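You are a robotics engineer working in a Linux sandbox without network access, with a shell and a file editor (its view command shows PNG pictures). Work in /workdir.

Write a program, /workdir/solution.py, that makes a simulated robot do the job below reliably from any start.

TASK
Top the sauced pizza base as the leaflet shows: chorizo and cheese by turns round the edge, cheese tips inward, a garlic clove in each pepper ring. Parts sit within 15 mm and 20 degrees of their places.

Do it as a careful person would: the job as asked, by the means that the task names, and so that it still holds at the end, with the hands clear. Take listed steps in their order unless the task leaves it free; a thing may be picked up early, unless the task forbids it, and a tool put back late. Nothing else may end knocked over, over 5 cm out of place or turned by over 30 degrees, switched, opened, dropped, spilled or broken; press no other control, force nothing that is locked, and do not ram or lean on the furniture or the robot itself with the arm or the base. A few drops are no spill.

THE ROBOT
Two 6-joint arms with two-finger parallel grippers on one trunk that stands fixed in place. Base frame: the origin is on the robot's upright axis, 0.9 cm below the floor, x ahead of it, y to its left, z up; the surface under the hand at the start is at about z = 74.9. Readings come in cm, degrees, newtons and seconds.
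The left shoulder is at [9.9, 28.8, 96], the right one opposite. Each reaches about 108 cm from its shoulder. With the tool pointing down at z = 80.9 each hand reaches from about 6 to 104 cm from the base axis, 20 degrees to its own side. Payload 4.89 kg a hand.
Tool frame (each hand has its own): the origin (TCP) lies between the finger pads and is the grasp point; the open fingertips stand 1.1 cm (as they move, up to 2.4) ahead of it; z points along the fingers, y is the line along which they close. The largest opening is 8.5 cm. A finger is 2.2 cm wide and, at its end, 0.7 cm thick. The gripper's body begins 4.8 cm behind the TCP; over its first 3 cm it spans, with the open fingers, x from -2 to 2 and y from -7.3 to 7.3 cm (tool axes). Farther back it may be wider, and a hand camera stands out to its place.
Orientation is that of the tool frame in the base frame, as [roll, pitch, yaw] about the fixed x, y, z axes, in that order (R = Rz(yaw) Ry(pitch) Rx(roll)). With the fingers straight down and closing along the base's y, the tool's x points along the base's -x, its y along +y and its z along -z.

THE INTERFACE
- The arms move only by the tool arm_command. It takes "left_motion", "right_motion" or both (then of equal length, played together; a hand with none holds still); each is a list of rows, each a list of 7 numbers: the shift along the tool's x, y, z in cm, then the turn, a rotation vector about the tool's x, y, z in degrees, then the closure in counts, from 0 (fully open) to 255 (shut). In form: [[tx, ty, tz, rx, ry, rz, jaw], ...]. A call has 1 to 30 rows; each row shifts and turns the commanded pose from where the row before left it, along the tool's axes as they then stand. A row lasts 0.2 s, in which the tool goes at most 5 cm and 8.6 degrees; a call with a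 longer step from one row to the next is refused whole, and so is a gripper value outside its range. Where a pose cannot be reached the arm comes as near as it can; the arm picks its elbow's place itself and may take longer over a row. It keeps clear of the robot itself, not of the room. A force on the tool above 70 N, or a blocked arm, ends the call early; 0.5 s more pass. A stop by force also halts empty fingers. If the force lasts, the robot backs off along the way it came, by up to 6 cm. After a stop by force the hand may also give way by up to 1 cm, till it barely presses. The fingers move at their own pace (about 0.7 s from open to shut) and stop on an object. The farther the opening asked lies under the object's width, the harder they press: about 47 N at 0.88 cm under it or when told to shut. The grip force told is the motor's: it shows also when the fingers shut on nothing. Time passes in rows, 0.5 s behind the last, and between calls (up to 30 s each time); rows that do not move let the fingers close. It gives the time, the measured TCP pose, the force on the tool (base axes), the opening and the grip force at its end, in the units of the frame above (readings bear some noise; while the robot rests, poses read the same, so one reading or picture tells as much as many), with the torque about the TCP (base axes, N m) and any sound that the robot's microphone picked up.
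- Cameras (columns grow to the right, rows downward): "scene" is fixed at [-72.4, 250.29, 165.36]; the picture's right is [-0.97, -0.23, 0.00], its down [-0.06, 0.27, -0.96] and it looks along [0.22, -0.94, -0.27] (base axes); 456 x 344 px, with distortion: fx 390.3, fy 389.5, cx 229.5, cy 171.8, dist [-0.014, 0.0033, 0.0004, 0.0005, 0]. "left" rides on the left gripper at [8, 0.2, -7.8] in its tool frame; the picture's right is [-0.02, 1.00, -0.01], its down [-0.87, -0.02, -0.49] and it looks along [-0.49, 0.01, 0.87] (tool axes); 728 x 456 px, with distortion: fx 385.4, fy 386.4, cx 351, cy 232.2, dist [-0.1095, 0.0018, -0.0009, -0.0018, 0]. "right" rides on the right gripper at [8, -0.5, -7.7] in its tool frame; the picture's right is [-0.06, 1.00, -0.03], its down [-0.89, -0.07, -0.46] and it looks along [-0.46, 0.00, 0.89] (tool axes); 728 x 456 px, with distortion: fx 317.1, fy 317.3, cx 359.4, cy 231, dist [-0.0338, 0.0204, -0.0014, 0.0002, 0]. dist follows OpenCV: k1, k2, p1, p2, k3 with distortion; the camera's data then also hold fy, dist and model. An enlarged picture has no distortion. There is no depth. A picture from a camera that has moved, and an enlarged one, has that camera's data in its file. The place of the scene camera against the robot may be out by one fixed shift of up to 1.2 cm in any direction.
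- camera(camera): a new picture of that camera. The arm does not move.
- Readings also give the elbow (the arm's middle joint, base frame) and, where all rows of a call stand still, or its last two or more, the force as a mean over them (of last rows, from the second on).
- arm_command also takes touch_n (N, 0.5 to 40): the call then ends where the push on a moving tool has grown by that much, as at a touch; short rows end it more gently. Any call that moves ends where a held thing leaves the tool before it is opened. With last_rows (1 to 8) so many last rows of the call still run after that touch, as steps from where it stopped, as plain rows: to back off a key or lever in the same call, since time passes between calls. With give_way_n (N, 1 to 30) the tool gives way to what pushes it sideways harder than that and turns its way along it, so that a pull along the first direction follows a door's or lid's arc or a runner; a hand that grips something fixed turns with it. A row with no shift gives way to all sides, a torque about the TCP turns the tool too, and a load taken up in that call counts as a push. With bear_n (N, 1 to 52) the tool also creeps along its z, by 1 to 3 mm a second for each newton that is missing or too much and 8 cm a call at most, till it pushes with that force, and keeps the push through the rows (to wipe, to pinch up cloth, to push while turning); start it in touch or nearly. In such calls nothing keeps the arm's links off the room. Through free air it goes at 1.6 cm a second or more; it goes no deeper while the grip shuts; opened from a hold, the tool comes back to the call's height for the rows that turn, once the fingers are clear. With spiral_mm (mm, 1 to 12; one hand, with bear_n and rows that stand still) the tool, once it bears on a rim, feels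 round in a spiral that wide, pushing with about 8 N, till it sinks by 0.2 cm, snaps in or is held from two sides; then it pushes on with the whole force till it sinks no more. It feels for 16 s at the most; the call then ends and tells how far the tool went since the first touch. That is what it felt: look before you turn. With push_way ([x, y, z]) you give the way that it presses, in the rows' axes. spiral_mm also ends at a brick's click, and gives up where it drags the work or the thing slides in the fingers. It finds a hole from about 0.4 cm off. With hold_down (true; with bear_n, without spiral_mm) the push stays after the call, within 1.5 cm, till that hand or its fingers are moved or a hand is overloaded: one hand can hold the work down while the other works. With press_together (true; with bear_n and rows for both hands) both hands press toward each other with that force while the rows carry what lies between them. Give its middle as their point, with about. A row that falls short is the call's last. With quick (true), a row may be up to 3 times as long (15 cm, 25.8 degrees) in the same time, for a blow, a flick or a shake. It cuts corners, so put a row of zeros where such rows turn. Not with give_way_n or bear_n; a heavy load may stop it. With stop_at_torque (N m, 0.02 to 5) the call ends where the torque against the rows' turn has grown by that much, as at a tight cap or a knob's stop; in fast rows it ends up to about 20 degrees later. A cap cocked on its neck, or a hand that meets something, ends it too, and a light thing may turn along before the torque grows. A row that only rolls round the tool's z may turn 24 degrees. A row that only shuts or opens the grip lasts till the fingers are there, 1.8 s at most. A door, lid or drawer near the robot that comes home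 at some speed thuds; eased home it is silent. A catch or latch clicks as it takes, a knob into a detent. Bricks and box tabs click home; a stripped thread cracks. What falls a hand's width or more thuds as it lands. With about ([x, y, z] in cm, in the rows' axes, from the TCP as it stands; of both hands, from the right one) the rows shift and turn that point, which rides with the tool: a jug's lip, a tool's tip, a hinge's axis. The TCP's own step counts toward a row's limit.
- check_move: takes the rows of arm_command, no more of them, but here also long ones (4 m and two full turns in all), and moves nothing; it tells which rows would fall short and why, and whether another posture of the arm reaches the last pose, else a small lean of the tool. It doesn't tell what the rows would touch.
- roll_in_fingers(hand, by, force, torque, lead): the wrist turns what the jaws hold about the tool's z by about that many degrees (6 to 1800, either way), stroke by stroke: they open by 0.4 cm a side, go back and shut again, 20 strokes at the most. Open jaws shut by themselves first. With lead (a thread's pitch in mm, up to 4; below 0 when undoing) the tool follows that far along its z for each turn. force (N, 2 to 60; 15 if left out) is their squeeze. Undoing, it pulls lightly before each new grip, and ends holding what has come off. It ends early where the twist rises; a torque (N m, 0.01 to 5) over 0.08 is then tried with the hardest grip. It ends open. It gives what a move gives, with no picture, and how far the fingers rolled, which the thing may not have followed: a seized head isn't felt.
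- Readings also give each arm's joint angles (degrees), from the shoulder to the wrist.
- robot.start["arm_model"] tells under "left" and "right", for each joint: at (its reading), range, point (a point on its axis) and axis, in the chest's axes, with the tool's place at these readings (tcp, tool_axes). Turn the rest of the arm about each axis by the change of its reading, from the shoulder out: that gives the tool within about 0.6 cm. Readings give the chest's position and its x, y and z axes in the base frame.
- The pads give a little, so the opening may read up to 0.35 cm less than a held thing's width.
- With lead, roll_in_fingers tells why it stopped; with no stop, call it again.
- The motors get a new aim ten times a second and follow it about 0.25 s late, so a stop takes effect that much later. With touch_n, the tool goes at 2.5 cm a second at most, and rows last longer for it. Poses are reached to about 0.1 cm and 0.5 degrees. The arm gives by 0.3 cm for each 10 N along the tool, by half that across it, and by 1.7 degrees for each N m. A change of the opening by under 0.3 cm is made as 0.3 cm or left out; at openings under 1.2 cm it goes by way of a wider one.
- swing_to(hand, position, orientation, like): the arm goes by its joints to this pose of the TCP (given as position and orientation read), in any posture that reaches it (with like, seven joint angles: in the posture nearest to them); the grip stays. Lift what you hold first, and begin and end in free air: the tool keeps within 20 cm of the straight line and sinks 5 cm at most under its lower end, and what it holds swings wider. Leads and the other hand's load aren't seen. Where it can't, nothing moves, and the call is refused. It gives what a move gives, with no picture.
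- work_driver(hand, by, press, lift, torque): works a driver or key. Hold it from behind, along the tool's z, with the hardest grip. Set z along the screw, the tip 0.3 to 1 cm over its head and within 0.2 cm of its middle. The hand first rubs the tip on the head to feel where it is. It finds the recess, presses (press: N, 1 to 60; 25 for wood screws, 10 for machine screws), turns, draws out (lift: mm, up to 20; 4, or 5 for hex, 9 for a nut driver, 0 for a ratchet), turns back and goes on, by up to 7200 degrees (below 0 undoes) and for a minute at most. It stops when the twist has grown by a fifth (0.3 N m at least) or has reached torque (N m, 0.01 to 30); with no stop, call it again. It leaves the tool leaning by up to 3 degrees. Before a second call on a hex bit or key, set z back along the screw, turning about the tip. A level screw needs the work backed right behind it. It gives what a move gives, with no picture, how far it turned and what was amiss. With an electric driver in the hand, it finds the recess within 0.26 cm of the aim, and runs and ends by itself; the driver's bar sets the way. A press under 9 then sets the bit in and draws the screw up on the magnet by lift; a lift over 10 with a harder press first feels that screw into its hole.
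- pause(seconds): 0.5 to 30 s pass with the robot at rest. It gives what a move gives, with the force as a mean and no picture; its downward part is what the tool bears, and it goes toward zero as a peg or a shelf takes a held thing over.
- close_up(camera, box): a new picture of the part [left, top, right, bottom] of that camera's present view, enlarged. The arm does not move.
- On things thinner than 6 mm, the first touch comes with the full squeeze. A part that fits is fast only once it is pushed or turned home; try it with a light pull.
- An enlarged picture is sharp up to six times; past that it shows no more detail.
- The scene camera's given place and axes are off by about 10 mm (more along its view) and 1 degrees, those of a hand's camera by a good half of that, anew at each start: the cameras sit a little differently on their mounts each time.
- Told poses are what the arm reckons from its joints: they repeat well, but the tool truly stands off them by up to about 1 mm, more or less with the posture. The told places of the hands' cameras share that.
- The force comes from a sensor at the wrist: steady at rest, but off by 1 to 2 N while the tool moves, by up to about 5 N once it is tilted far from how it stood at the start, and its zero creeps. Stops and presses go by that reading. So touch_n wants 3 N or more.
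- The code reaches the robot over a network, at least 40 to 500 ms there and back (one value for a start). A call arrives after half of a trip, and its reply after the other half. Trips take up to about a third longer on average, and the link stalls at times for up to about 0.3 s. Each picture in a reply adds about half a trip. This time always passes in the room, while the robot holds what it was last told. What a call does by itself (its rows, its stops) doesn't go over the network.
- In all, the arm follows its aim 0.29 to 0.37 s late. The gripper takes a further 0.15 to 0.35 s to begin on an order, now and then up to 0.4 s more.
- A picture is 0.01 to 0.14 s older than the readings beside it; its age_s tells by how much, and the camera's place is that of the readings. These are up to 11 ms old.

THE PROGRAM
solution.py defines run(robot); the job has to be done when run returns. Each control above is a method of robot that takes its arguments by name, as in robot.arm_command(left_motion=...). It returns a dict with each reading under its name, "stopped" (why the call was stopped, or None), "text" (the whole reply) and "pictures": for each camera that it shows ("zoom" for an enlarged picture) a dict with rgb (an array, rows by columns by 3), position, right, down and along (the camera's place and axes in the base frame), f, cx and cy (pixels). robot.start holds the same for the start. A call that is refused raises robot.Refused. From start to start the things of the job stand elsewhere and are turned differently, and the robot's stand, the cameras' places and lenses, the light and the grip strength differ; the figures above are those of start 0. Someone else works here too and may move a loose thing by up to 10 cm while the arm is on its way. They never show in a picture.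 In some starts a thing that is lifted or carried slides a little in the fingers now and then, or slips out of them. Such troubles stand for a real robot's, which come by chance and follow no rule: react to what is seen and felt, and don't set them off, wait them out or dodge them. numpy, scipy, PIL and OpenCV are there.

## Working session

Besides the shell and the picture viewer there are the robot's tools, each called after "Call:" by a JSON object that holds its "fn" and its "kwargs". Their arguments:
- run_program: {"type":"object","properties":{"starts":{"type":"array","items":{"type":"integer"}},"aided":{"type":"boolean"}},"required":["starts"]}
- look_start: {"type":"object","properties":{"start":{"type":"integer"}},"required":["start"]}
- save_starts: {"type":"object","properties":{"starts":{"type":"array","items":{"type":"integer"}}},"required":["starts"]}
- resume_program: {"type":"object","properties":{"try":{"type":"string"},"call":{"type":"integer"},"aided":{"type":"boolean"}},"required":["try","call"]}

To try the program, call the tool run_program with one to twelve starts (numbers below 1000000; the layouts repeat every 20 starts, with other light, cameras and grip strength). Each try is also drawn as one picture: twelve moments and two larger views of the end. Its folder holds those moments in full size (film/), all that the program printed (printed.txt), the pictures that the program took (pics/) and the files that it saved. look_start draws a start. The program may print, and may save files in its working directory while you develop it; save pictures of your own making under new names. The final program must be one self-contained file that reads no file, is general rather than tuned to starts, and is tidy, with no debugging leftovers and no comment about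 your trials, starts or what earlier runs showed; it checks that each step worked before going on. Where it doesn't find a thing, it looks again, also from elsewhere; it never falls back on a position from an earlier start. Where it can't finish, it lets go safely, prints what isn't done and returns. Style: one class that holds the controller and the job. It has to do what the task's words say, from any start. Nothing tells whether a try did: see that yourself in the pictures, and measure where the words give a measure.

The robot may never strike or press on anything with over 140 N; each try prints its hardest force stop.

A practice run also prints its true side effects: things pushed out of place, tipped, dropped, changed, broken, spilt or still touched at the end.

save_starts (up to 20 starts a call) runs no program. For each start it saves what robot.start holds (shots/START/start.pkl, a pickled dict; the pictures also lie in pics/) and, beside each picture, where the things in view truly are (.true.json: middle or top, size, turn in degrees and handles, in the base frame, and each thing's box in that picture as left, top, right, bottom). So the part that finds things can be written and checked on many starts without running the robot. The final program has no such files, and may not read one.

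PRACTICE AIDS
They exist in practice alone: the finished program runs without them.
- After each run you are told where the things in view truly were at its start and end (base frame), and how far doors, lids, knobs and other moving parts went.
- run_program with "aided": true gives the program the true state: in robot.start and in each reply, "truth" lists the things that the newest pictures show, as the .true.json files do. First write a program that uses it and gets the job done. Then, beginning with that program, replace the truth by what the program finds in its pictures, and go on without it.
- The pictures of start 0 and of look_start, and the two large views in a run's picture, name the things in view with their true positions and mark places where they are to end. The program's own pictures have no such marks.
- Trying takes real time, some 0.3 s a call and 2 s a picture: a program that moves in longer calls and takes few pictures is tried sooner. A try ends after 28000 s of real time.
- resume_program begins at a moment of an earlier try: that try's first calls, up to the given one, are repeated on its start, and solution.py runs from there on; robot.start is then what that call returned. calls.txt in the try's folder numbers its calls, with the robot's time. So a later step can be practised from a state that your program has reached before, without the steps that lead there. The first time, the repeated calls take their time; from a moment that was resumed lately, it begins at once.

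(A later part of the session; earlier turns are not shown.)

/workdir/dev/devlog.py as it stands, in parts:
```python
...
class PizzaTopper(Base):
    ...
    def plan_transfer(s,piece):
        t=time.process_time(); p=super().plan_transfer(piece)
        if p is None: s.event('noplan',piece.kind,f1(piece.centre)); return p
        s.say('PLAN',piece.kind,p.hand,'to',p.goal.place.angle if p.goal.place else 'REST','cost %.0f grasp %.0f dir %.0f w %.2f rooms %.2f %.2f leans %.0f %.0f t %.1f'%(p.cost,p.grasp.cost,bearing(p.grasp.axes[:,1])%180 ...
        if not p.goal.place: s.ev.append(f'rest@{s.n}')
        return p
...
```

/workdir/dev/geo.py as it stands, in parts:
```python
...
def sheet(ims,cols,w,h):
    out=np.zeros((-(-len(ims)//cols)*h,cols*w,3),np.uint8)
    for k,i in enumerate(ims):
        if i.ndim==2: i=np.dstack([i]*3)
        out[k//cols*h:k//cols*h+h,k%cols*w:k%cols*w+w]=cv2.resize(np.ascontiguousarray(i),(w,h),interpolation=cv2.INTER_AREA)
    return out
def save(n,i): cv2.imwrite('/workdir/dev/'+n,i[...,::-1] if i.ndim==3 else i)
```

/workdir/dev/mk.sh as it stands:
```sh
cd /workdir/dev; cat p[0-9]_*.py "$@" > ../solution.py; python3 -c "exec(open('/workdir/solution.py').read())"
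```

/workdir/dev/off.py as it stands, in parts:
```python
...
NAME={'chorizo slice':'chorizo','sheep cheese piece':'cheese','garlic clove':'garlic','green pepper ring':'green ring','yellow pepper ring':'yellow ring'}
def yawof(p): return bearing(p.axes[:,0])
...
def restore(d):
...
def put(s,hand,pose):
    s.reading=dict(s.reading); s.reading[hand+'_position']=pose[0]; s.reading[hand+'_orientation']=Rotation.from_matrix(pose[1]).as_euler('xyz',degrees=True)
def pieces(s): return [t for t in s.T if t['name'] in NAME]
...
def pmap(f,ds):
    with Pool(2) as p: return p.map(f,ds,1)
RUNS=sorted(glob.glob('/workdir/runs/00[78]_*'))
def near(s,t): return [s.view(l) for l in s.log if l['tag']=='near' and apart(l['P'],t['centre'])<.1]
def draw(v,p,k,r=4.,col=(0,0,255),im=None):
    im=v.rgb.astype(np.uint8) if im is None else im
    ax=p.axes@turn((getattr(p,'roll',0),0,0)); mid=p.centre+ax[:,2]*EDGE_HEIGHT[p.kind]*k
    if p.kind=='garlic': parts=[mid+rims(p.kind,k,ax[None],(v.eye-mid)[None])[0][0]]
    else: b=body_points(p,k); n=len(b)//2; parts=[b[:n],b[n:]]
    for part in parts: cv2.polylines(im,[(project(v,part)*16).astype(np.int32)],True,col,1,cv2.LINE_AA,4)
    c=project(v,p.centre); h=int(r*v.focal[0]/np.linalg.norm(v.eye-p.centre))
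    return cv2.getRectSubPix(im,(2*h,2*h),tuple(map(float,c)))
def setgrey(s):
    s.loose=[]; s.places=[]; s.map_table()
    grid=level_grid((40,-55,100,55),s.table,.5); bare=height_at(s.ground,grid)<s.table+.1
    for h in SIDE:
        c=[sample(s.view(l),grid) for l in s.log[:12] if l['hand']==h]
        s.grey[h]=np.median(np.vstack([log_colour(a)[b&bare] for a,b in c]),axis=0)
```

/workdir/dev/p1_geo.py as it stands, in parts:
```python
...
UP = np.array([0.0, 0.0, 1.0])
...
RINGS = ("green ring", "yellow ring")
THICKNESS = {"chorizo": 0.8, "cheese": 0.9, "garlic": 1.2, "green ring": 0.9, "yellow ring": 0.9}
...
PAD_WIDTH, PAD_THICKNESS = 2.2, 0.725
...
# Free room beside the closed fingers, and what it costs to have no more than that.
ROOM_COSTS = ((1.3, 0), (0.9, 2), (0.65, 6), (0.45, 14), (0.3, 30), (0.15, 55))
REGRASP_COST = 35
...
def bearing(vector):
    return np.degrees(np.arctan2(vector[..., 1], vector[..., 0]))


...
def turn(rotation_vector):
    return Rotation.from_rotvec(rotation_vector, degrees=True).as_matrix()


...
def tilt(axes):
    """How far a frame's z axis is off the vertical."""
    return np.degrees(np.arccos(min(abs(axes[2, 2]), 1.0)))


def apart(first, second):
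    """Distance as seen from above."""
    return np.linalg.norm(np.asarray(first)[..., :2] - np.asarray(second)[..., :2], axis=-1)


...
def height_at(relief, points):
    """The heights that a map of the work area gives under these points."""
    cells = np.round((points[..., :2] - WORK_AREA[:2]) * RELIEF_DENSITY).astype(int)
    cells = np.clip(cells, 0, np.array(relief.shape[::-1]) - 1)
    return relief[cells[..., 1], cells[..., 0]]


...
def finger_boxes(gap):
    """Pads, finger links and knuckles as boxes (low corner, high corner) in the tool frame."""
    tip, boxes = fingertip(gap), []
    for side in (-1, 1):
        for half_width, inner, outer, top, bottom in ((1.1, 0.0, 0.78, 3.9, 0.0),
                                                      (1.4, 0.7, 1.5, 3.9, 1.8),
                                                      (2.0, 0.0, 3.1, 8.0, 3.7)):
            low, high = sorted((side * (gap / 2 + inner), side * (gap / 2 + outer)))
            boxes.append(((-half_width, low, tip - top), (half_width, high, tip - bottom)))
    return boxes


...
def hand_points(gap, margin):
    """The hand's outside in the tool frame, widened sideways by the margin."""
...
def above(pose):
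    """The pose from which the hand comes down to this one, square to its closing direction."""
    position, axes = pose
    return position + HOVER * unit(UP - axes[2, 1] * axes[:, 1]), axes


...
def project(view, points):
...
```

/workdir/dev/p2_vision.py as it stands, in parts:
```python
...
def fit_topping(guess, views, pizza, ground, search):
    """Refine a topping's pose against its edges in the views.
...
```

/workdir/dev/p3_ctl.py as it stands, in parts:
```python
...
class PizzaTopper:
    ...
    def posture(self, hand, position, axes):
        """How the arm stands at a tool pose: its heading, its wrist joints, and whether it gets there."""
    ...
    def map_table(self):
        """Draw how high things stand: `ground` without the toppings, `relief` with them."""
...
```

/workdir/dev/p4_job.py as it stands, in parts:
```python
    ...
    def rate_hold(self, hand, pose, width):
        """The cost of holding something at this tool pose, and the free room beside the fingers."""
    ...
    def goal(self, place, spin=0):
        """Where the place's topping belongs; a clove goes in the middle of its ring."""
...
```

```bash
cd /workdir/dev; cat > t21.py <<'E'
from off import *
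def one(d):
    s=restore(d); s.boards=s.boards[:2]; places=s.places; setgrey(s); s.places=places; P=[]
    if not s.places:
        s.places=[SimpleNamespace(kind=k,radius=r,angle=a,piece=None) for k,r,a in [(RINGS[i%2],4.67,90.*i) for i in range(4)]+[('garlic',4.67,90.*i) for i in range(4)]+[(('chorizo','cheese')[i%2],10.4,30.*i) for i in range(12)]]
    for p in s.places: p.piece=None
    for t in pieces(s):
        g=SimpleNamespace(kind=NAME[t['name']],centre=np.array(t['centre']),axes=turn(UP*t['yaw']),score=.5,roll=0)
        if t['tilt']>5: g=fit_topping(g,near(s,t),s.pizza,s.ground,'thorough')
        else: g.centre[2]=height_at(s.ground,g.centre)+THICKNESS[g.kind]*s.pizza.scale/2
        P.append(g)
    s.loose=list(P); out=[d[-3:]+' k%.2f'%s.pizza.scale]; tm=0
    for kind in RINGS+('garlic','chorizo','cheese'):
        out.append('|'+kind[:3])
        for p in [p for p in P if p.kind==kind]:
            s.loose=[q for q in s.loose if q is not p]; s.map_table()
            for _ in range(2):
                t=time.time(); pl=s.plan_transfer(p); tm=max(tm,time.time()-t)
                if pl is None: out.append('NONE(%.0f,%.0f)'%tuple(p.centre[:2])); break
                dr=bearing(pl.grasp.axes[:,1])%180
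                out.append('%.0f'%pl.cost+('R(%.0f,%.0f)'%tuple(p.centre[:2]) if not pl.goal.place else '')+('d%.0f'%dr if kind=='cheese' and 5<dr<175 or kind=='garlic' and abs(dr-90)>5 else '')+('/%.0f/%.2f'%(tilt(pl.put[1]),pl.put_room) if kind in('garlic','cheese') and len(sys.argv)>1 else ''))
                p=pl.goal; p.roll=0
                if p.place: p.place.piece=p; break
    return ' '.join(out)+' t%.1f'%tm
for r in pmap(one,RUNS): print(r)
E
python3 t21.py 1
```

```text
rt5 k1.03 |gre 2 2 |yel 1 2 |gar 33/0/0.30 33/0/0.30 165R(87,19)d0/0/1.30 39/30/0.45 40/30/0.45 |cho 1 6 0 1 2 3 |che 16/0/0.45 19/0/0.45 22/15/0.45 22/15/0.45 30/0/0.30 261/0/0.30 t2.7
rt6 k1.00 |gre 1 2 |yel 2 1 |gar 164R(107,27)d0/30/0.90 56/30/0.30 58/30/0.30 59/30/0.30 |cho 1 1 2 2 2 19 |che 22/15/0.45 22/15/0.45 33/0/0.30 53/30/0.30 40/15/0.30 59/0/0.15 t6.7
101 k0.99 |gre 2 1 |yel 1 1 |gar 100R(93,38)/0/1.30 55/30/0.30 63/0/0.15 54/30/0.30 |cho 0 2 1 2 5 6 |che 126d105/30/0.90 20/15/0.45 22/15/0.45 22/15/0.45 34/0/0.30 261/0/0.30 t6.0
107 k0.98 |gre 5 1 |yel 1 217 |gar 147R(88,26)d0/15/1.30 55/30/0.30 57/30/0.30 57/30/0.30 58/30/0.30 |cho 0 0 0 2 2 4 |che 22/15/0.45 34/0/0.30 78/30/0.30 35/0/0.30 57/0/0.15 75d90/0/0.90 t6.6
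108 k0.97 |gre 1 2 |yel 1 1 |gar 164R(104,33)d0/30/0.90 56/30/0.30 55/30/0.30 56/30/0.30 59/30/0.30 |cho 1 1 1 2 2 3 |che 77d90/0/0.90 20/15/0.45 127d75/30/0.65 31/0/0.30 235/0/0.45 34/0/0.30 t7.3
109 k1.03 |gre 1 1 |yel 1 1 |gar 32/0/0.30 33/0/0.30 34/0/0.30 |cho 1 1 49 1 2 3 |che 17/0/0.45 19/0/0.45 78d90/15/0.90 22/15/0.45 33/0/0.30 33/0/0.30 t0.8
110 k1.02 |gre 1 2 |yel 1 1 |gar 40/30/0.45 58/15/0.30 43/30/0.45 43/30/0.45 |cho 0 2 1 8 3 10 |che 16/0/0.45 22/15/0.45 48/30/0.30 21/15/0.45 24/15/0.45 32/0/0.30 t3.0
111 k0.97 |gre 1 1 |yel 3 2 |gar 57/30/0.30 55/30/0.30 59/0/0.15 |cho 1 2 2 2 4 5 |che 32/0/0.30 32/0/0.30 33/0/0.30 31/0/0.30 32/0/0.30 98/15/0.15 t4.8
112 k1.01 |gre 2 2 |yel 1 |gar 4/0/1.30 56/30/0.30 56/30/0.30 |cho 0 0 2 2 2 8 |che 20/15/0.45 21/15/0.45 86d90/0/0.90 23/15/0.45 31/0/0.30 32/0/0.30 t4.5
114 k0.92 |gre 2 2 |yel 0 1 |gar 57/30/0.30 58/30/0.30 55/30/0.30 58/0/0.15 |cho 0 2 2 2 2 5 |che 31/0/0.30 33/0/0.30 76d90/15/1.30 33/0/0.30 59/15/0.30 70/0/0.15 t6.3
115 k0.99 |gre 3 0 |yel 1 0 |gar 34/0/0.30 57/30/0.30 154R(100,26)d0/15/1.30 39/30/0.45 58/30/0.30 |cho 0 1 2 2 1 2 |che 21/15/0.45 22/15/0.45 23/15/0.45 33/0/0.30 192R(107,-26)d75/45/0.65 30/0/0.30 39/15/0.30 t3.0
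116 k0.91 |gre 2 1 |yel 1 1 |gar 56/30/0.30 59/0/0.15 168R(98,39)d0/30/0.90 55/30/0.30 57/30/0.30 |cho 1 1 1 2 2 3 |che 33/0/0.30 34/0/0.30 31/0/0.30 37/15/0.30 185d105/45/0.45 56/0/0.15 t6.5
118 k1.02 |gre 7 2 |yel 2 1 |gar 32/0/0.30 40/30/0.45 42/30/0.45 55/30/0.30 |cho 1 1 2 2 2 1 |che 17/0/0.45 77/30/0.30 22/15/0.45 21/15/0.45 20/15/0.45 39/15/0.30 t2.3
119 k0.91 |gre 1 1 |yel 1 1 |gar 57/30/0.30 63/30/0.30 56/30/0.30 147R(99,-28)d0/15/1.30 57/30/0.30 |cho 1 1 1 2 3 5 |che 36/15/0.30 39/15/0.30 38/15/0.30 37/15/0.30 95d90/30/0.90 60/0/0.15 t5.7
```

```bash
cd /workdir/dev; python3 - <<'E'
p=open('p1_geo.py').read()
p=p.replace('((1.3, 0), (0.9, 2), (0.65, 6), (0.45, 14), (0.3, 30), (0.15, 55))','((1.3, 0), (0.9, 2), (0.65, 5), (0.45, 11), (0.3, 24), (0.15, 50))').replace('((1.1, 0.0, 0.78, 3.9, 0.0),','((PAD_WIDTH / 2, 0.0, PAD_THICKNESS, 3.9, 0.0),')
open('p1_geo.py','w').write(p)
t=open('t21.py').read()
t=t.replace("                dr=","""                if pl.cost>105:
                    ex=''
                    for nm,pose in (('pick',pl.pick),('put',pl.put)):
                        H=hand_points(round(pl.grasp.width+.15,2),.075); W=pose[0]+H@pose[1].T; dep=height_at(s.relief,W)-W[:,2]; i=dep.argmax()
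                        ex+=' %s cost %.0f lean %.0f spare %.1f depth %.2f at tool %s world %s h %.1f;'%(nm,s.rate_hold(pl.hand,pose,pl.grasp.width)[0],tilt(pose[1]),s.posture(pl.hand,*above(pose)).spare,dep[i],H[i],W[i,:2],height_at(s.relief,W[i])-s.table) if nm=='pick' else ''
                    print('   >>',d[-3:],kind,p.centre,'yaw %.0f tilt %.0f cost %.0f grasp %.0f'%(yawof(p),tilt(p.axes),pl.cost,pl.grasp.cost),ex)
                dr=""")
open('t21.py','w').write(t)
E
python3 t21.py
```

```text
   >> rt6 garlic [107.1   26.6   74.72] yaw 69 tilt 0 cost 134 grasp 59  pick cost 7 lean 30 spare 1.1 depth -0.16 at tool [ 1.18 -2.16  2.4 ] world [106.04  24.7 ] h 0.0;
   >> 101 cheese [105.6  -32.6   74.03] yaw -18 tilt 0 cost 125 grasp 109  pick cost 7 lean 30 spare 2.6 depth -0.16 at tool [ 1.18 -2.35  2.37] world [105.98 -35.48] h 0.0;
   >> 101 cheese [ 86.9  -44.9   74.03] yaw 131 tilt 0 cost 245 grasp 24  pick cost 196 lean 0 spare 10.9 depth 0.74 at tool [-1.18  1.93  2.27] world [ 86.52 -42.67] h 1.2;
   >> 108 garlic [104.4   32.9   74.95] yaw 55 tilt 0 cost 137 grasp 59  pick cost 8 lean 30 spare 3.3 depth -0.16 at tool [ 1.18 -2.12  2.4 ] world [102.94  31.34] h 0.0;
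   >> 108 cheese [102.  -29.6  74.8] yaw 43 tilt 0 cost 126 grasp 109  pick cost 7 lean 30 spare 5.6 depth -0.16 at tool [ 1.18 -2.32  2.37] world [103.31 -30.98] h 0.0;
   >> 108 cheese [ 57.9 -41.4  74.8] yaw 103 tilt 0 cost 234 grasp 24  pick cost 195 lean 0 spare 25.3 depth 0.74 at tool [-1.18  1.89  2.28] world [ 58.62 -39.29] h 1.2;
   >> rt5 garlic [87.1  18.6  73.95] yaw 88 tilt 0 cost 146 grasp 60  pick cost 24 lean 0 spare 7.9 depth -0.15 at tool [-1.18  2.2   2.39] world [87.85 20.79] h 0.1;
   >> rt5 cheese [ 87.7 -36.8  73.8] yaw 176 tilt 0 cost 245 grasp 0  pick cost 221 lean 0 spare 10.0 depth 0.98 at tool [-1.18  2.    2.25] world [ 85.78 -35.49] h 1.2;
   >> 107 yellow ring [ 69.4  -48.1   74.16] yaw -112 tilt 0 cost 217 grasp 2  pick cost 212 lean 15 spare 24.3 depth 0.90 at tool [-0.59  1.96  2.42] world [ 71.39 -47.77] h 1.2;
   >> 107 garlic [88.4  26.   74.31] yaw 36 tilt 0 cost 120 grasp 52  pick cost 3 lean 15 spare 12.7 depth -0.18 at tool [ 1.18 -2.14  2.4 ] world [86.23 25.37] h 0.0;
   >> 115 garlic [100.3   25.6   74.16] yaw 60 tilt 0 cost 149 grasp 72  pick cost 4 lean 15 spare 2.7 depth -0.18 at tool [ 1.18 -2.16  2.4 ] world [98.12 24.37] h 0.0;
   >> 115 cheese [106.9  -25.7   74.02] yaw -110 tilt 0 cost 184 grasp 90  pick cost 19 lean 45 spare 1.2 depth -0.14 at tool [-1.18 -2.36  2.36] world [104.56 -25.79] h 0.0;
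   >> 116 garlic [97.6  38.7  74.14] yaw -123 tilt 0 cost 160 grasp 59  pick cost 11 lean 30 spare 10.5 depth -0.16 at tool [ 1.18 -2.05  2.41] world [96.23 37.14] h 0.0;
   >> 116 cheese [104.4 -13.   74. ] yaw 38 tilt 0 cost 179 grasp 130  pick cost 25 lean 45 spare 1.2 depth -0.14 at tool [-1.18 -2.23  2.39] world [103.38 -11.4 ] h 0.0;
   >> 119 garlic [ 99.4  -27.9   75.26] yaw 104 tilt 0 cost 139 grasp 52  pick cost 2 lean 15 spare 3.7 depth -0.18 at tool [ 1.18 -2.05  2.41] world [ 99.15 -30.06] h 0.0;
rt5 k1.03 |gre 2 2 |yel 1 2 |gar 26 25 146R(87,19)d0 27 28 |cho 1 6 0 1 2 2 |che 13 15 14 14 24 245 t2.1
rt6 k1.00 |gre 1 2 |yel 2 1 |gar 134R(107,27)d0 26 38 39 |cho 1 1 2 2 2 19 |che 12 15 20 44 19 27 t2.0
101 k0.99 |gre 2 1 |yel 1 1 |gar 66R(93,38) 26 55 37 |cho 0 2 1 2 5 6 |che 125d105 14 16 19 26 245 t2.2
107 k0.98 |gre 5 1 |yel 1 217 |gar 120R(88,26)d0 27 36 38 35 |cho 0 0 0 2 2 4 |che 19 19 67 19 26 75d90 t2.6
108 k0.97 |gre 1 2 |yel 1 1 |gar 137R(104,33)d0 29 37 35 36 |cho 1 1 1 2 2 3 |che 77d90 16 126d75 16 234 18 t2.4
109 k1.03 |gre 1 1 |yel 1 1 |gar 26 27 28 |cho 1 1 49 1 2 3 |che 14 15 77d90 15 27 27 t0.8
110 k1.02 |gre 1 2 |yel 1 1 |gar 36 28 28 38 |cho 0 2 1 8 3 10 |che 12 13 41 16 16 26 t1.0
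111 k0.97 |gre 1 1 |yel 3 2 |gar 34 35 38 |cho 1 2 2 2 4 5 |che 13 26 27 25 25 51 t1.2
112 k1.01 |gre 2 2 |yel 1 |gar 4 26 26 |cho 0 0 1 2 2 8 |che 12 13 86d90 16 19 29 t1.3
114 k0.92 |gre 2 2 |yel 0 1 |gar 50 51 48 53 |cho 0 2 2 2 2 5 |che 20 25 75 26 28 55 t4.4
115 k0.99 |gre 3 0 |yel 1 0 |gar 28 37 149R(100,26)d0 37 38 |cho 0 1 2 2 1 2 |che 13 16 17 20 184R(107,-26)d75 24 29 t1.8
116 k0.91 |gre 2 1 |yel 1 1 |gar 49 49 160R(98,39)d0 48 50 |cho 1 1 1 2 2 3 |che 25 26 25 31 179d105 28 t3.5
118 k1.02 |gre 7 2 |yel 2 1 |gar 27 24 28 79R(87,-26) 36 |cho 0 1 2 2 2 1 |che 12 70 14 16 26 28 t1.4
119 k0.91 |gre 1 1 |yel 1 1 |gar 50 54 49 139R(99,-28)d0 49 |cho 1 1 1 2 3 5 |che 26 29 27 31 95d90 55 t4.0
```

```bash
cd /workdir/dev; cat > t22.py <<'E'
from off import *
ims=[]
for run,xy in (('008_start101',(86.9,-44.9)),('008_start108',(57.9,-41.4)),('007_start5',(87.7,-36.8)),('008_start107',(69.4,-48.1)),('007_start5',(87.1,18.6)),('008_start107',(88.4,26)),('008_start116',(97.6,38.7)),('008_start119',(99.4,-27.9))):
    s=restore('/workdir/runs/'+run); t=min(pieces(s),key=lambda t:apart(t['centre'],xy)); v=near(s,t)[0]; im=v.rgb.astype(np.uint8)
    for b in s.boards[:2]:
        pts=np.vstack([np.linspace(a,c,200) for a,c in zip(b,np.roll(b,-1,0))]); pts=pts[apart(pts,xy)<8]
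        for q in project(v,np.c_[pts,np.full(len(pts),s.table+1.2)]): cv2.circle(im,tuple(q.astype(int)),1,(0,255,0),-1)
    p=SimpleNamespace(kind=NAME[t['name']],centre=np.array(t['centre']),axes=turn(UP*t['yaw']))
    ims.append(draw(v,p,s.pizza.scale,5,im=im)); print(run,t['tilt'],t['centre'],s.table)
save('t.png',sheet(ims,4,330,330))
E
python3 t22.py
```

```text
008_start101 0 [86.9, -44.9, 75.4] 73.58042745875973
008_start108 0 [57.9, -41.4, 76.0] 74.36469005549645
007_start5 0 [87.7, -36.8, 74.9] 73.33419058999485
008_start107 0 [69.4, -48.1, 75.4] 73.72320759372424
007_start5 0 [87.1, 18.6, 74.0] 73.33419058999485
008_start107 0 [88.4, 26.0, 74.3] 73.72320759372424
008_start116 0 [97.6, 38.7, 74.2] 73.59298739936379
008_start119 0 [99.4, -27.9, 75.3] 74.72077224677865
```

View /workdir/dev/t.png

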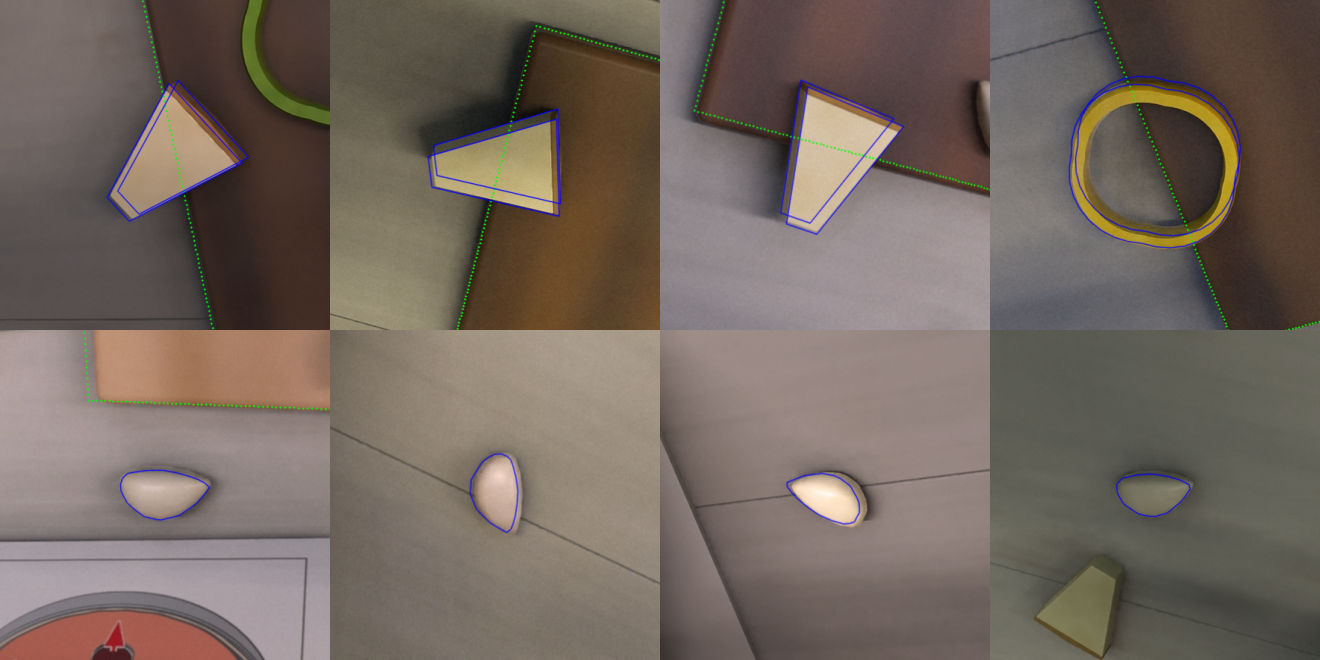

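```bash
cd /workdir/dev; sed -i 's/else: g.centre\[2\]=height_at(s.ground,g.centre)+/else: g.centre[2]=s.table+1.2*(g.centre[2]>s.table+1.1)+/' t21.py; sh mk.sh devlog.py
```

```text
(no output)
```

Call:
{"fn": "run_program", "kwargs": {"starts": [1,2,4,5,7,13,16,19], "aided": true}}

```text
start 1: the program ran to its end; ended at 2036 s after 951 calls; force stops 0; side effects: none; picture: runs/018_start1/film.png
truly, at the start (base frame, cm): chorizo slice middle [52.1, 5.8, 74.0], turned 141.0 degrees; sheep cheese piece middle [105.6, -32.6, 74.1], turned -18.0 degrees; chorizo slice middle [81.4, 15.3, 75.3], turned 60.0 degrees; sheep cheese piece middle [49.7, -14.8, 74.1], turned 144.0 degrees; chorizo slice middle [55.7, -7.8, 74.0], turned -99.0 degrees; sheep cheese piece middle [81.7, -54.1, 74.1], turned 22.0 degrees; chorizo slice middle [82.2, 32.6, 75.3], turned 149.0 degrees; sheep cheese piece middle [81.3, -26.5, 75.4], turned -175.0 degrees; chorizo slice middle [64.6, 24.3, 75.3], turned -137.0 degrees; sheep cheese piece middle [91.7, -26.0, 75.4], turned -136.0 degrees; chorizo slice middle [50.7, 25.3, 74.0], turned -3.0 degrees; sheep cheese piece middle [86.9, -44.9, 75.4], turned 131.0 degrees; green pepper ring middle [81.3, 41.4, 74.1], turned -44.0 degrees; garlic clove middle [91.6, 37.4, 74.3], turned 91.0 degrees; yellow pepper ring middle [83.6, 21.4, 75.4], turned 130.0 degrees; garlic clove middle [89.1, -19.6, 74.2], turned 175.0 degrees
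truly, at the end (base frame, cm): chorizo slice middle [86.2, 1.7, 75.2], turned -152.0 degrees; sheep cheese piece middle [81.9, 4.6, 75.3], turned 68.0 degrees; chorizo slice middle [76.7, 5.7, 75.2], turned -17.0 degrees; sheep cheese piece middle [71.9, 3.4, 75.3], turned 127.0 degrees; chorizo slice middle [87.5, -8.7, 75.2], turned -94.0 degrees; sheep cheese piece middle [88.0, -3.3, 75.3], turned 8.0 degrees; chorizo slice middle [69.5, -10.8, 75.2], turned 179.0 degrees; sheep cheese piece middle [84.1, -12.4, 75.3], turned -53.0 degrees; chorizo slice middle [79.1, -14.7, 75.2], turned 158.0 degrees; sheep cheese piece middle [74.4, -13.7, 75.3], turned -112.0 degrees; chorizo slice middle [68.4, -0.5, 75.2], turned -18.0 degrees; sheep cheese piece middle [68.1, -6.1, 75.3], turned -172.0 degrees; green pepper ring middle [82.0, -6.2, 75.3], turned -107.0 degrees; garlic clove middle [54.4, -24.2, 74.2], turned 9.0 degrees; yellow pepper ring middle [76.4, -8.4, 75.3], turned 71.0 degrees; garlic clove middle [53.6, -20.6, 74.3], turned -161.0 degrees
grip 9.5 force 6.7 real 1707s doubt@162 roll@186 rest@186 doubt@191 roll@196 rest@196 notthere@212 roll@221 roll@225 rest@225 touch@234 roll@252 notthere@256 doubt@262 notthere@266 search@266 notthere@322 roll@332 notthere@336 search@336 roll@379 notthere@383 search@383 search@416 notthere@454 search@454 notthere@492 search@492 doubt@732 search@771
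Stopped: call limit
Not done; still to be laid: garlic, garlic

start 2: the program ran to its end; ended at 1784 s after 951 calls; force stops 0; side effects: none; picture: runs/018_start2/film.png
truly, at the start (base frame, cm): chorizo slice middle [78.0, 16.3, 74.9], turned -120.0 degrees; sheep cheese piece middle [71.1, -50.4, 75.0], turned 26.0 degrees; chorizo slice middle [56.5, 10.1, 74.9], turned 66.0 degrees; sheep cheese piece middle [40.8, -20.3, 73.8], turned -66.0 degrees; chorizo slice middle [43.9, 2.1, 73.8], turned -12.0 degrees; sheep cheese piece middle [61.0, -28.0, 75.0], turned 171.0 degrees; chorizo slice middle [82.1, 20.6, 73.8], turned 174.0 degrees; chorizo slice middle [78.5, 36.2, 73.8], turned 111.0 degrees; sheep cheese piece middle [43.4, -31.6, 73.8], turned 4.0 degrees; chorizo slice middle [62.0, 15.1, 74.9], turned -104.0 degrees; sheep cheese piece middle [64.5, -55.5, 73.8], turned -100.0 degrees; yellow pepper ring middle [67.2, -32.0, 75.0], turned -51.0 degrees; garlic clove middle [91.9, 23.3, 74.0], turned -54.0 degrees; green pepper ring middle [64.1, -42.4, 75.0], turned -171.0 degrees; yellow pepper ring middle [67.1, 27.6, 75.0], turned -89.0 degrees; garlic clove middle [80.0, 8.0, 74.0], turned 103.0 degrees
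truly, at the end (base frame, cm): chorizo slice middle [61.3, 1.1, 75.0], turned 175.0 degrees; sheep cheese piece middle [57.2, -1.9, 75.0], turned 137.0 degrees; chorizo slice middle [57.2, -16.4, 75.0], turned 134.0 degrees; sheep cheese piece middle [66.6, 1.0, 75.0], turned 77.0 degrees; chorizo slice middle [71.2, -1.3, 75.0], turned -7.0 degrees; sheep cheese piece middle [54.8, -11.7, 75.0], turned -163.0 degrees; chorizo slice middle [74.2, -11.0, 75.0], turned 158.0 degrees; sheep cheese piece middle [71.7, -15.5, 75.0], turned -43.0 degrees; chorizo slice middle [67.3, -18.5, 75.0], turned 36.0 degrees; sheep cheese piece middle [74.0, -5.9, 75.0], turned 17.0 degrees; chorizo slice middle [54.2, -6.4, 75.0], turned -106.0 degrees; sheep cheese piece middle [62.2, -18.4, 75.0], turned -103.0 degrees; yellow pepper ring middle [60.0, -7.6, 75.0], turned -13.0 degrees; garlic clove middle [68.5, -9.7, 75.2], turned -14.0 degrees; green pepper ring middle [65.4, -4.5, 75.0], turned -107.0 degrees; garlic clove middle [63.2, -12.8, 75.2], turned -104.0 degrees
grip 15.0 force 4.0 real 1657s doubt@163 rest@206 doubt@211 rest@216 doubt@258 lost@270 search@270 notthere@307 notthere@311 notthere@315 search@315 search@348 search@381 notthere@419 notthere@423 search@423 notthere@694 search@694 search@727 notthere@764 notthere@768 search@768 search@801 search@838 notthere@876 search@876 notthere@913 search@913 search@946
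Stopped: call limit
Not done; still to be laid: garlic

start 4: the program ran to its end; ended at 1483 s after 668 calls; force stops 0; side effects: none; picture: runs/018_start4/film.png
truly, at the start (base frame, cm): chorizo slice middle [58.6, 46.3, 75.7], turned -13.0 degrees; sheep cheese piece middle [59.0, -32.2, 74.6], turned 62.0 degrees; chorizo slice middle [50.5, 37.5, 74.6], turned -131.0 degrees; sheep cheese piece middle [53.2, 3.5, 74.6], turned 120.0 degrees; chorizo slice middle [36.7, 39.5, 74.6], turned 32.0 degrees; sheep cheese piece middle [71.4, -9.7, 75.8], turned -89.0 degrees; chorizo slice middle [94.2, 53.5, 74.6], turned 30.0 degrees; sheep cheese piece middle [52.3, -13.5, 74.6], turned -46.0 degrees; chorizo slice middle [46.3, 43.7, 74.6], turned 54.0 degrees; sheep cheese piece middle [81.0, -0.2, 75.8], turned -48.0 degrees; chorizo slice middle [45.7, 19.1, 74.6], turned -124.0 degrees; sheep cheese piece middle [87.0, -12.6, 75.8], turned -54.0 degrees; green pepper ring middle [77.7, -6.1, 75.8], turned -167.0 degrees; garlic clove middle [82.6, 45.2, 75.9], turned 11.0 degrees; yellow pepper ring middle [72.8, 40.2, 75.8], turned -131.0 degrees; garlic clove middle [84.9, -8.8, 75.9], turned -151.0 degrees
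truly, at the end (base frame, cm): chorizo slice middle [63.9, 10.3, 75.8], turned 16.0 degrees; sheep cheese piece middle [64.1, 24.4, 75.8], turned 135.0 degrees; chorizo slice middle [73.7, 7.9, 75.8], turned 148.0 degrees; sheep cheese piece middle [61.7, 14.8, 75.8], turned -164.0 degrees; chorizo slice middle [68.4, 27.4, 75.8], turned -62.0 degrees; sheep cheese piece middle [78.0, 10.6, 75.8], turned -44.0 degrees; chorizo slice middle [80.9, 15.2, 75.8], turned 69.0 degrees; sheep cheese piece middle [80.5, 20.2, 75.8], turned 15.0 degrees; chorizo slice middle [61.3, 20.1, 75.8], turned 155.0 degrees; sheep cheese piece middle [73.5, 27.1, 75.8], turned 77.0 degrees; chorizo slice middle [78.1, 24.8, 75.8], turned -64.0 degrees; sheep cheese piece middle [68.5, 8.1, 75.8], turned -105.0 degrees; green pepper ring middle [75.2, 16.6, 75.8], turned 166.0 degrees; garlic clove middle [72.0, 21.9, 76.0], turned 76.0 degrees; yellow pepper ring middle [72.0, 22.0, 75.8], turned -107.0 degrees; garlic clove middle [69.9, 13.4, 76.0], turned -105.0 degrees
[ WARN:0@1267.223] global loadsave.cpp:1063 imwrite_ Unsupported depth image for selected encoder is fallbacked to CV_8U.
TRUE worst (0.50 2.50 180.00)
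grip 6.2 force 3.5 real 1267s doubt@166 doubt@192 doubt@203 lost@295 search@295 lost@343 search@343 doubt@509 doubt@573 notthere@594 notthere@598 notthere@602 notthere@607 search@607
The pizza is topped as the leaflet shows.

start 5: the program ran to its end; ended at 1572 s after 782 calls; force stops 0; side effects: none; picture: runs/018_start5/film.png
truly, at the start (base frame, cm): chorizo slice middle [47.8, 28.4, 73.8], turned 146.0 degrees; sheep cheese piece middle [50.3, -20.9, 73.8], turned 111.0 degrees; chorizo slice middle [85.8, 40.9, 74.6], turned -114.0 degrees; sheep cheese piece middle [80.1, -47.2, 73.8], turned 32.0 degrees; chorizo slice middle [49.3, -5.0, 73.8], turned -12.0 degrees; sheep cheese piece middle [66.5, -20.7, 74.9], turned -30.0 degrees; chorizo slice middle [69.4, 48.3, 73.8], turned 87.0 degrees; sheep cheese piece middle [81.1, -40.6, 74.9], turned -127.0 degrees; chorizo slice middle [57.1, 24.2, 74.9], turned -128.0 degrees; sheep cheese piece middle [70.4, -49.7, 73.8], turned -102.0 degrees; chorizo slice middle [65.9, 34.4, 74.9], turned 46.0 degrees; sheep cheese piece middle [87.7, -36.8, 74.9], turned 176.0 degrees; green pepper ring middle [76.5, 33.4, 74.9], turned 1.0 degrees; garlic clove middle [82.7, 24.4, 75.1], turned -52.0 degrees; yellow pepper ring middle [77.5, 24.4, 74.9], turned 6.0 degrees; garlic clove middle [94.1, -28.9, 74.0], turned 168.0 degrees
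truly, at the end (base frame, cm): chorizo slice middle [67.0, -9.9, 75.0], turned 51.0 degrees; sheep cheese piece middle [67.9, 10.6, 75.1], turned 102.0 degrees; chorizo slice middle [63.2, 8.2, 75.0], turned -173.0 degrees; sheep cheese piece middle [77.8, 7.3, 75.1], turned 42.0 degrees; chorizo slice middle [59.7, -1.9, 75.0], turned 24.0 degrees; sheep cheese piece middle [80.0, -2.9, 75.1], turned -17.0 degrees; chorizo slice middle [77.4, -7.6, 75.0], turned 19.0 degrees; sheep cheese piece middle [62.4, -6.5, 75.1], turned -138.0 degrees; chorizo slice middle [73.6, 10.4, 75.0], turned 149.0 degrees; sheep cheese piece middle [72.1, -9.8, 75.1], turned -78.0 degrees; chorizo slice middle [80.8, 2.5, 75.0], turned 58.0 degrees; sheep cheese piece middle [60.2, 3.5, 75.1], turned 162.0 degrees; green pepper ring middle [74.8, 1.2, 75.1], turned 3.0 degrees; garlic clove middle [74.7, 1.2, 75.2], turned 12.0 degrees; yellow pepper ring middle [70.5, -4.2, 75.1], turned 2.0 degrees; garlic clove middle [71.1, -4.0, 75.2], turned -82.0 degrees
[ WARN:0@1488.403] global loadsave.cpp:1063 imwrite_ Unsupported depth image for selected encoder is fallbacked to CV_8U.
TRUE worst (0.81 10.00 0.00)
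grip 7.4 force 3.6 real 1488s doubt@81 notthere@209 rest@214 notthere@254 notthere@258 notthere@262 notthere@266 search@266 doubt@305 off@329 touch@571 touch@580 touch@589 rest@594 touch@598 touch@607 rest@612 touch@616 touch@625 rest@630 touch@634 touch@643 rest@648 touch@652 touch@661 rest@674 touch@678 touch@687 rest@692 touch@696
Not done; still to be laid: yellow ring, garlic

start 7: the program ran to its end; ended at 1790 s after 951 calls; force stops 0; side effects: none; picture: runs/018_start7/film.png
truly, at the start (base frame, cm): chorizo slice middle [43.3, 6.9, 74.1], turned 39.0 degrees; sheep cheese piece middle [61.5, -26.5, 75.4], turned 152.0 degrees; chorizo slice middle [87.3, 37.2, 74.1], turned 41.0 degrees; sheep cheese piece middle [48.3, -35.5, 75.4], turned -167.0 degrees; chorizo slice middle [64.5, 20.8, 75.3], turned -80.0 degrees; sheep cheese piece middle [76.9, -40.6, 74.7], turned -101.0 degrees; chorizo slice middle [54.1, 18.9, 75.3], turned 38.0 degrees; sheep cheese piece middle [49.3, -41.6, 75.4], turned -78.0 degrees; sheep cheese piece middle [42.4, -8.2, 74.2], turned 164.0 degrees; chorizo slice middle [50.9, 44.5, 74.1], turned -131.0 degrees; sheep cheese piece middle [42.5, -28.0, 74.2], turned -23.0 degrees; yellow pepper ring middle [65.2, 30.1, 75.4], turned -167.0 degrees; garlic clove middle [88.4, 26.0, 74.3], turned 36.0 degrees; green pepper ring middle [61.2, 45.6, 74.8], turned 87.0 degrees; garlic clove middle [71.6, -32.9, 75.5], turned -90.0 degrees; yellow pepper ring middle [69.4, -48.1, 75.4], turned -112.0 degrees
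truly, at the end (base frame, cm): chorizo slice middle [56.0, 2.1, 75.3], turned 28.0 degrees; sheep cheese piece middle [70.1, 4.0, 75.4], turned 53.0 degrees; chorizo slice middle [72.3, -10.0, 75.3], turned -8.0 degrees; sheep cheese piece middle [54.4, -2.8, 75.4], turned 174.0 degrees; chorizo slice middle [73.5, 0.0, 75.3], turned -54.0 degrees; sheep cheese piece middle [68.0, -13.1, 75.4], turned -66.0 degrees; chorizo slice middle [63.0, -14.0, 75.3], turned -49.0 degrees; sheep cheese piece middle [58.2, -11.9, 75.4], turned -126.0 degrees; chorizo slice middle [54.8, -8.0, 75.3], turned 27.0 degrees; sheep cheese piece middle [60.2, 5.0, 75.4], turned 114.0 degrees; chorizo slice middle [65.3, 6.1, 75.3], turned 59.0 degrees; sheep cheese piece middle [73.9, -5.2, 75.4], turned -6.0 degrees; yellow pepper ring middle [67.9, -2.5, 75.4], turned -158.0 degrees; garlic clove middle [43.1, -17.6, 74.3], turned 2.0 degrees; green pepper ring middle [65.8, -8.0, 75.4], turned -162.0 degrees; garlic clove middle [68.0, -2.5, 75.5], turned 21.0 degrees
grip 13.1 force 4.3 real 1599s lost@145 touch@146 doubt@157 lost@169 search@169 rest@265 doubt@270 doubt@281 rest@303 notthere@319 notthere@324 notthere@328 search@328 notthere@365 notthere@370 search@370 notthere@408 notthere@412 notthere@417 notthere@422 search@422 notthere@460 notthere@465 notthere@470 notthere@474 search@474 notthere@754 notthere@758 notthere@763 search@763
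Stopped: call limit
Not done; still to be laid: garlic

start 13: the program ran to its end; ended at 1268 s after 620 calls; force stops 0; side effects: none; picture: runs/018_start13/film.png
truly, at the start (base frame, cm): chorizo slice middle [53.9, 29.8, 74.3], turned 75.0 degrees; sheep cheese piece middle [61.7, -31.2, 75.4], turned 126.0 degrees; chorizo slice middle [43.9, 38.3, 74.3], turned -99.0 degrees; sheep cheese piece middle [72.8, -15.0, 75.4], turned -149.0 degrees; chorizo slice middle [77.1, 41.3, 75.4], turned -122.0 degrees; sheep cheese piece middle [98.0, -23.3, 74.3], turned 2.0 degrees; chorizo slice middle [72.4, 26.6, 75.4], turned 40.0 degrees; sheep cheese piece middle [76.7, -38.9, 74.3], turned -34.0 degrees; chorizo slice middle [100.7, 35.2, 74.3], turned -157.0 degrees; chorizo slice middle [56.6, 23.4, 74.3], turned 175.0 degrees; sheep cheese piece middle [58.4, -13.0, 74.3], turned 106.0 degrees; green pepper ring middle [70.1, 53.2, 74.3], turned -106.0 degrees; garlic clove middle [90.5, 39.5, 75.6], turned 125.0 degrees; garlic clove middle [91.7, -18.1, 74.5], turned -168.0 degrees; green pepper ring middle [78.9, -32.6, 75.4], turned 16.0 degrees; garlic clove middle [88.6, 35.4, 75.6], turned -100.0 degrees
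truly, at the end (base frame, cm): chorizo slice middle [64.4, 2.9, 75.4], turned 80.0 degrees; sheep cheese piece middle [72.2, 14.0, 75.5], turned 100.0 degrees; chorizo slice middle [70.8, -4.2, 75.4], turned 132.0 degrees; sheep cheese piece middle [66.9, -1.3, 75.5], turned -140.0 degrees; chorizo slice middle [77.0, 13.9, 75.4], turned -57.0 degrees; sheep cheese piece middle [81.0, 10.9, 75.5], turned 42.0 degrees; chorizo slice middle [80.2, -2.3, 75.4], turned -13.0 degrees; sheep cheese piece middle [75.7, -4.3, 75.5], turned -80.0 degrees; chorizo slice middle [83.3, 6.7, 75.4], turned -106.0 degrees; sheep cheese piece middle [82.7, 1.7, 75.5], turned -19.0 degrees; chorizo slice middle [67.8, 12.1, 75.4], turned 137.0 degrees; sheep cheese piece middle [65.2, 7.9, 75.5], turned 161.0 degrees; green pepper ring middle [71.2, 8.0, 75.5], turned -52.0 degrees; garlic clove middle [70.9, 2.3, 75.6], turned -141.0 degrees; yellow pepper ring middle [70.9, 2.1, 75.5], turned -52.0 degrees; garlic clove middle [76.5, 1.8, 75.6], turned -52.0 degrees
[ WARN:0@1113.731] global loadsave.cpp:1063 imwrite_ Unsupported depth image for selected encoder is fallbacked to CV_8U.
TRUE worst (0.33 3.50 0.00)
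grip 5.2 force 4.3 real 1113s doubt@100 notthere@105 search@105 lost@150 doubt@227 doubt@273 rest@294 doubt@320 lost@475 lost@490 doubt@520
The pizza is topped as the leaflet shows.

start 16: the program ran to its end; ended at 2476 s after 951 calls; force stops 0; side effects: none; picture: runs/018_start16/film.png
truly, at the start (base frame, cm): chorizo slice middle [85.7, 41.4, 75.1], turned 116.0 degrees; sheep cheese piece middle [84.1, -27.5, 75.2], turned -54.0 degrees; chorizo slice middle [47.0, 43.2, 74.0], turned -112.0 degrees; sheep cheese piece middle [81.9, -36.1, 74.0], turned -73.0 degrees; chorizo slice middle [83.8, 32.2, 75.1], turned -109.0 degrees; sheep cheese piece middle [48.7, -9.3, 74.0], turned 70.0 degrees; chorizo slice middle [51.1, 30.6, 74.0], turned 74.0 degrees; sheep cheese piece middle [99.3, -21.2, 74.0], turned -66.0 degrees; chorizo slice middle [58.1, 29.4, 75.1], turned 150.0 degrees; sheep cheese piece middle [104.4, -13.0, 74.0], turned 38.0 degrees; chorizo slice middle [65.2, 45.4, 75.1], turned 92.0 degrees; sheep cheese piece middle [72.6, -37.3, 74.0], turned -120.0 degrees; green pepper ring middle [78.4, -14.0, 75.2], turned 119.0 degrees; garlic clove middle [83.5, 46.4, 75.3], turned -9.0 degrees; yellow pepper ring middle [75.8, 46.5, 75.2], turned -99.0 degrees; garlic clove middle [82.5, -8.1, 75.3], turned -20.0 degrees
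truly, at the end (base frame, cm): chorizo slice middle [73.1, 0.6, 75.1], turned 9.0 degrees; sheep cheese piece middle [77.7, 1.7, 75.2], turned -63.0 degrees; chorizo slice middle [65.8, 15.2, 75.1], turned -167.0 degrees; sheep cheese piece middle [68.7, 2.3, 75.2], turned -124.0 degrees; chorizo slice middle [82.2, 14.2, 75.1], turned -91.0 degrees; sheep cheese piece middle [79.0, 17.5, 75.2], turned 56.0 degrees; chorizo slice middle [81.6, 4.7, 75.1], turned 39.0 degrees; sheep cheese piece middle [82.9, 9.3, 75.2], turned -4.0 degrees; chorizo slice middle [74.3, 19.3, 75.1], turned 50.0 degrees; chorizo slice middle [65.2, 5.6, 75.1], turned 99.0 degrees; sheep cheese piece middle [64.5, 10.3, 75.2], turned 177.0 degrees; green pepper ring middle [77.3, 11.7, 75.2], turned -158.0 degrees; garlic clove middle [75.6, 6.3, 75.3], turned -64.0 degrees; yellow pepper ring middle [75.6, 6.3, 75.2], turned -155.0 degrees; garlic clove middle [77.3, 11.7, 75.3], turned 26.0 degrees; green pepper ring middle [70.1, 8.1, 75.2], turned 122.0 degrees
grip 5.3 force 4.8 real 1947s doubt@164 doubt@174 rest@232 doubt@237 rest@242 lost@248 rest@255 lost@263 search@263 rest@301 lost@307 rest@314 doubt@319 rest@324 lost@330 rest@337 lost@343 rest@351 lost@357 rest@364 lost@370 notthere@377 rest@381 lost@387 rest@394 lost@400 rest@407 lost@413 rest@420 lost@426
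Stopped: call limit
Not done; still to be laid: garlic, cheese, cheese

start 19: the program ran to its end; ended at 1240 s after 603 calls; force stops 0; side effects: none; picture: runs/018_start19/film.png
truly, at the start (base frame, cm): chorizo slice middle [56.1, 17.7, 75.1], turned -30.0 degrees; sheep cheese piece middle [60.3, 1.9, 75.1], turned 115.0 degrees; chorizo slice middle [69.9, 24.4, 76.3], turned 87.0 degrees; sheep cheese piece middle [71.4, -45.6, 75.1], turned -3.0 degrees; chorizo slice middle [62.7, 34.5, 75.1], turned -99.0 degrees; sheep cheese piece middle [60.1, -11.0, 75.1], turned -16.0 degrees; chorizo slice middle [78.7, 41.3, 76.3], turned 58.0 degrees; sheep cheese piece middle [68.2, -36.6, 76.3], turned -85.0 degrees; chorizo slice middle [56.7, 36.4, 75.1], turned -25.0 degrees; sheep cheese piece middle [104.2, -30.1, 75.1], turned -22.0 degrees; chorizo slice middle [78.4, 50.6, 75.1], turned 168.0 degrees; sheep cheese piece middle [64.8, -25.6, 76.3], turned 122.0 degrees; yellow pepper ring middle [81.5, -23.0, 76.3], turned 140.0 degrees; garlic clove middle [103.3, 40.9, 75.3], turned -45.0 degrees; green pepper ring middle [85.8, 40.2, 76.3], turned -115.0 degrees; garlic clove middle [95.2, -13.4, 75.3], turned -138.0 degrees
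truly, at the end (base frame, cm): chorizo slice middle [71.3, 1.3, 76.2], turned -2.0 degrees; sheep cheese piece middle [82.7, -5.1, 76.2], turned -74.0 degrees; chorizo slice middle [89.3, 6.3, 76.2], turned 113.0 degrees; sheep cheese piece middle [89.2, 1.5, 76.2], turned -14.0 degrees; chorizo slice middle [82.6, 13.0, 76.2], turned -26.0 degrees; sheep cheese piece middle [86.7, 10.4, 76.2], turned 46.0 degrees; chorizo slice middle [78.0, -5.3, 76.2], turned -57.0 degrees; sheep cheese piece middle [73.8, -2.7, 76.2], turned -135.0 degrees; chorizo slice middle [87.2, -2.9, 76.2], turned -75.0 degrees; sheep cheese piece middle [77.7, 12.5, 76.2], turned 105.0 degrees; chorizo slice middle [73.6, 10.4, 76.2], turned 102.0 degrees; sheep cheese piece middle [71.4, 6.1, 76.2], turned 165.0 degrees; yellow pepper ring middle [76.5, 2.7, 76.2], turned -164.0 degrees; garlic clove middle [79.2, 7.6, 76.4], turned 103.0 degrees; green pepper ring middle [81.4, -0.1, 76.2], turned -165.0 degrees; garlic clove middle [76.2, 2.8, 76.4], turned -167.0 degrees
[ WARN:0@1118.189] global loadsave.cpp:1063 imwrite_ Unsupported depth image for selected encoder is fallbacked to CV_8U.
TRUE worst (0.36 2.50 0.00)
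grip 20.9 force 3.2 real 1118s doubt@162 doubt@192 rest@198 doubt@224 lost@448 lost@501 lost@516 touch@517 lost@551 rest@558
The pizza is topped as the leaflet shows.
```

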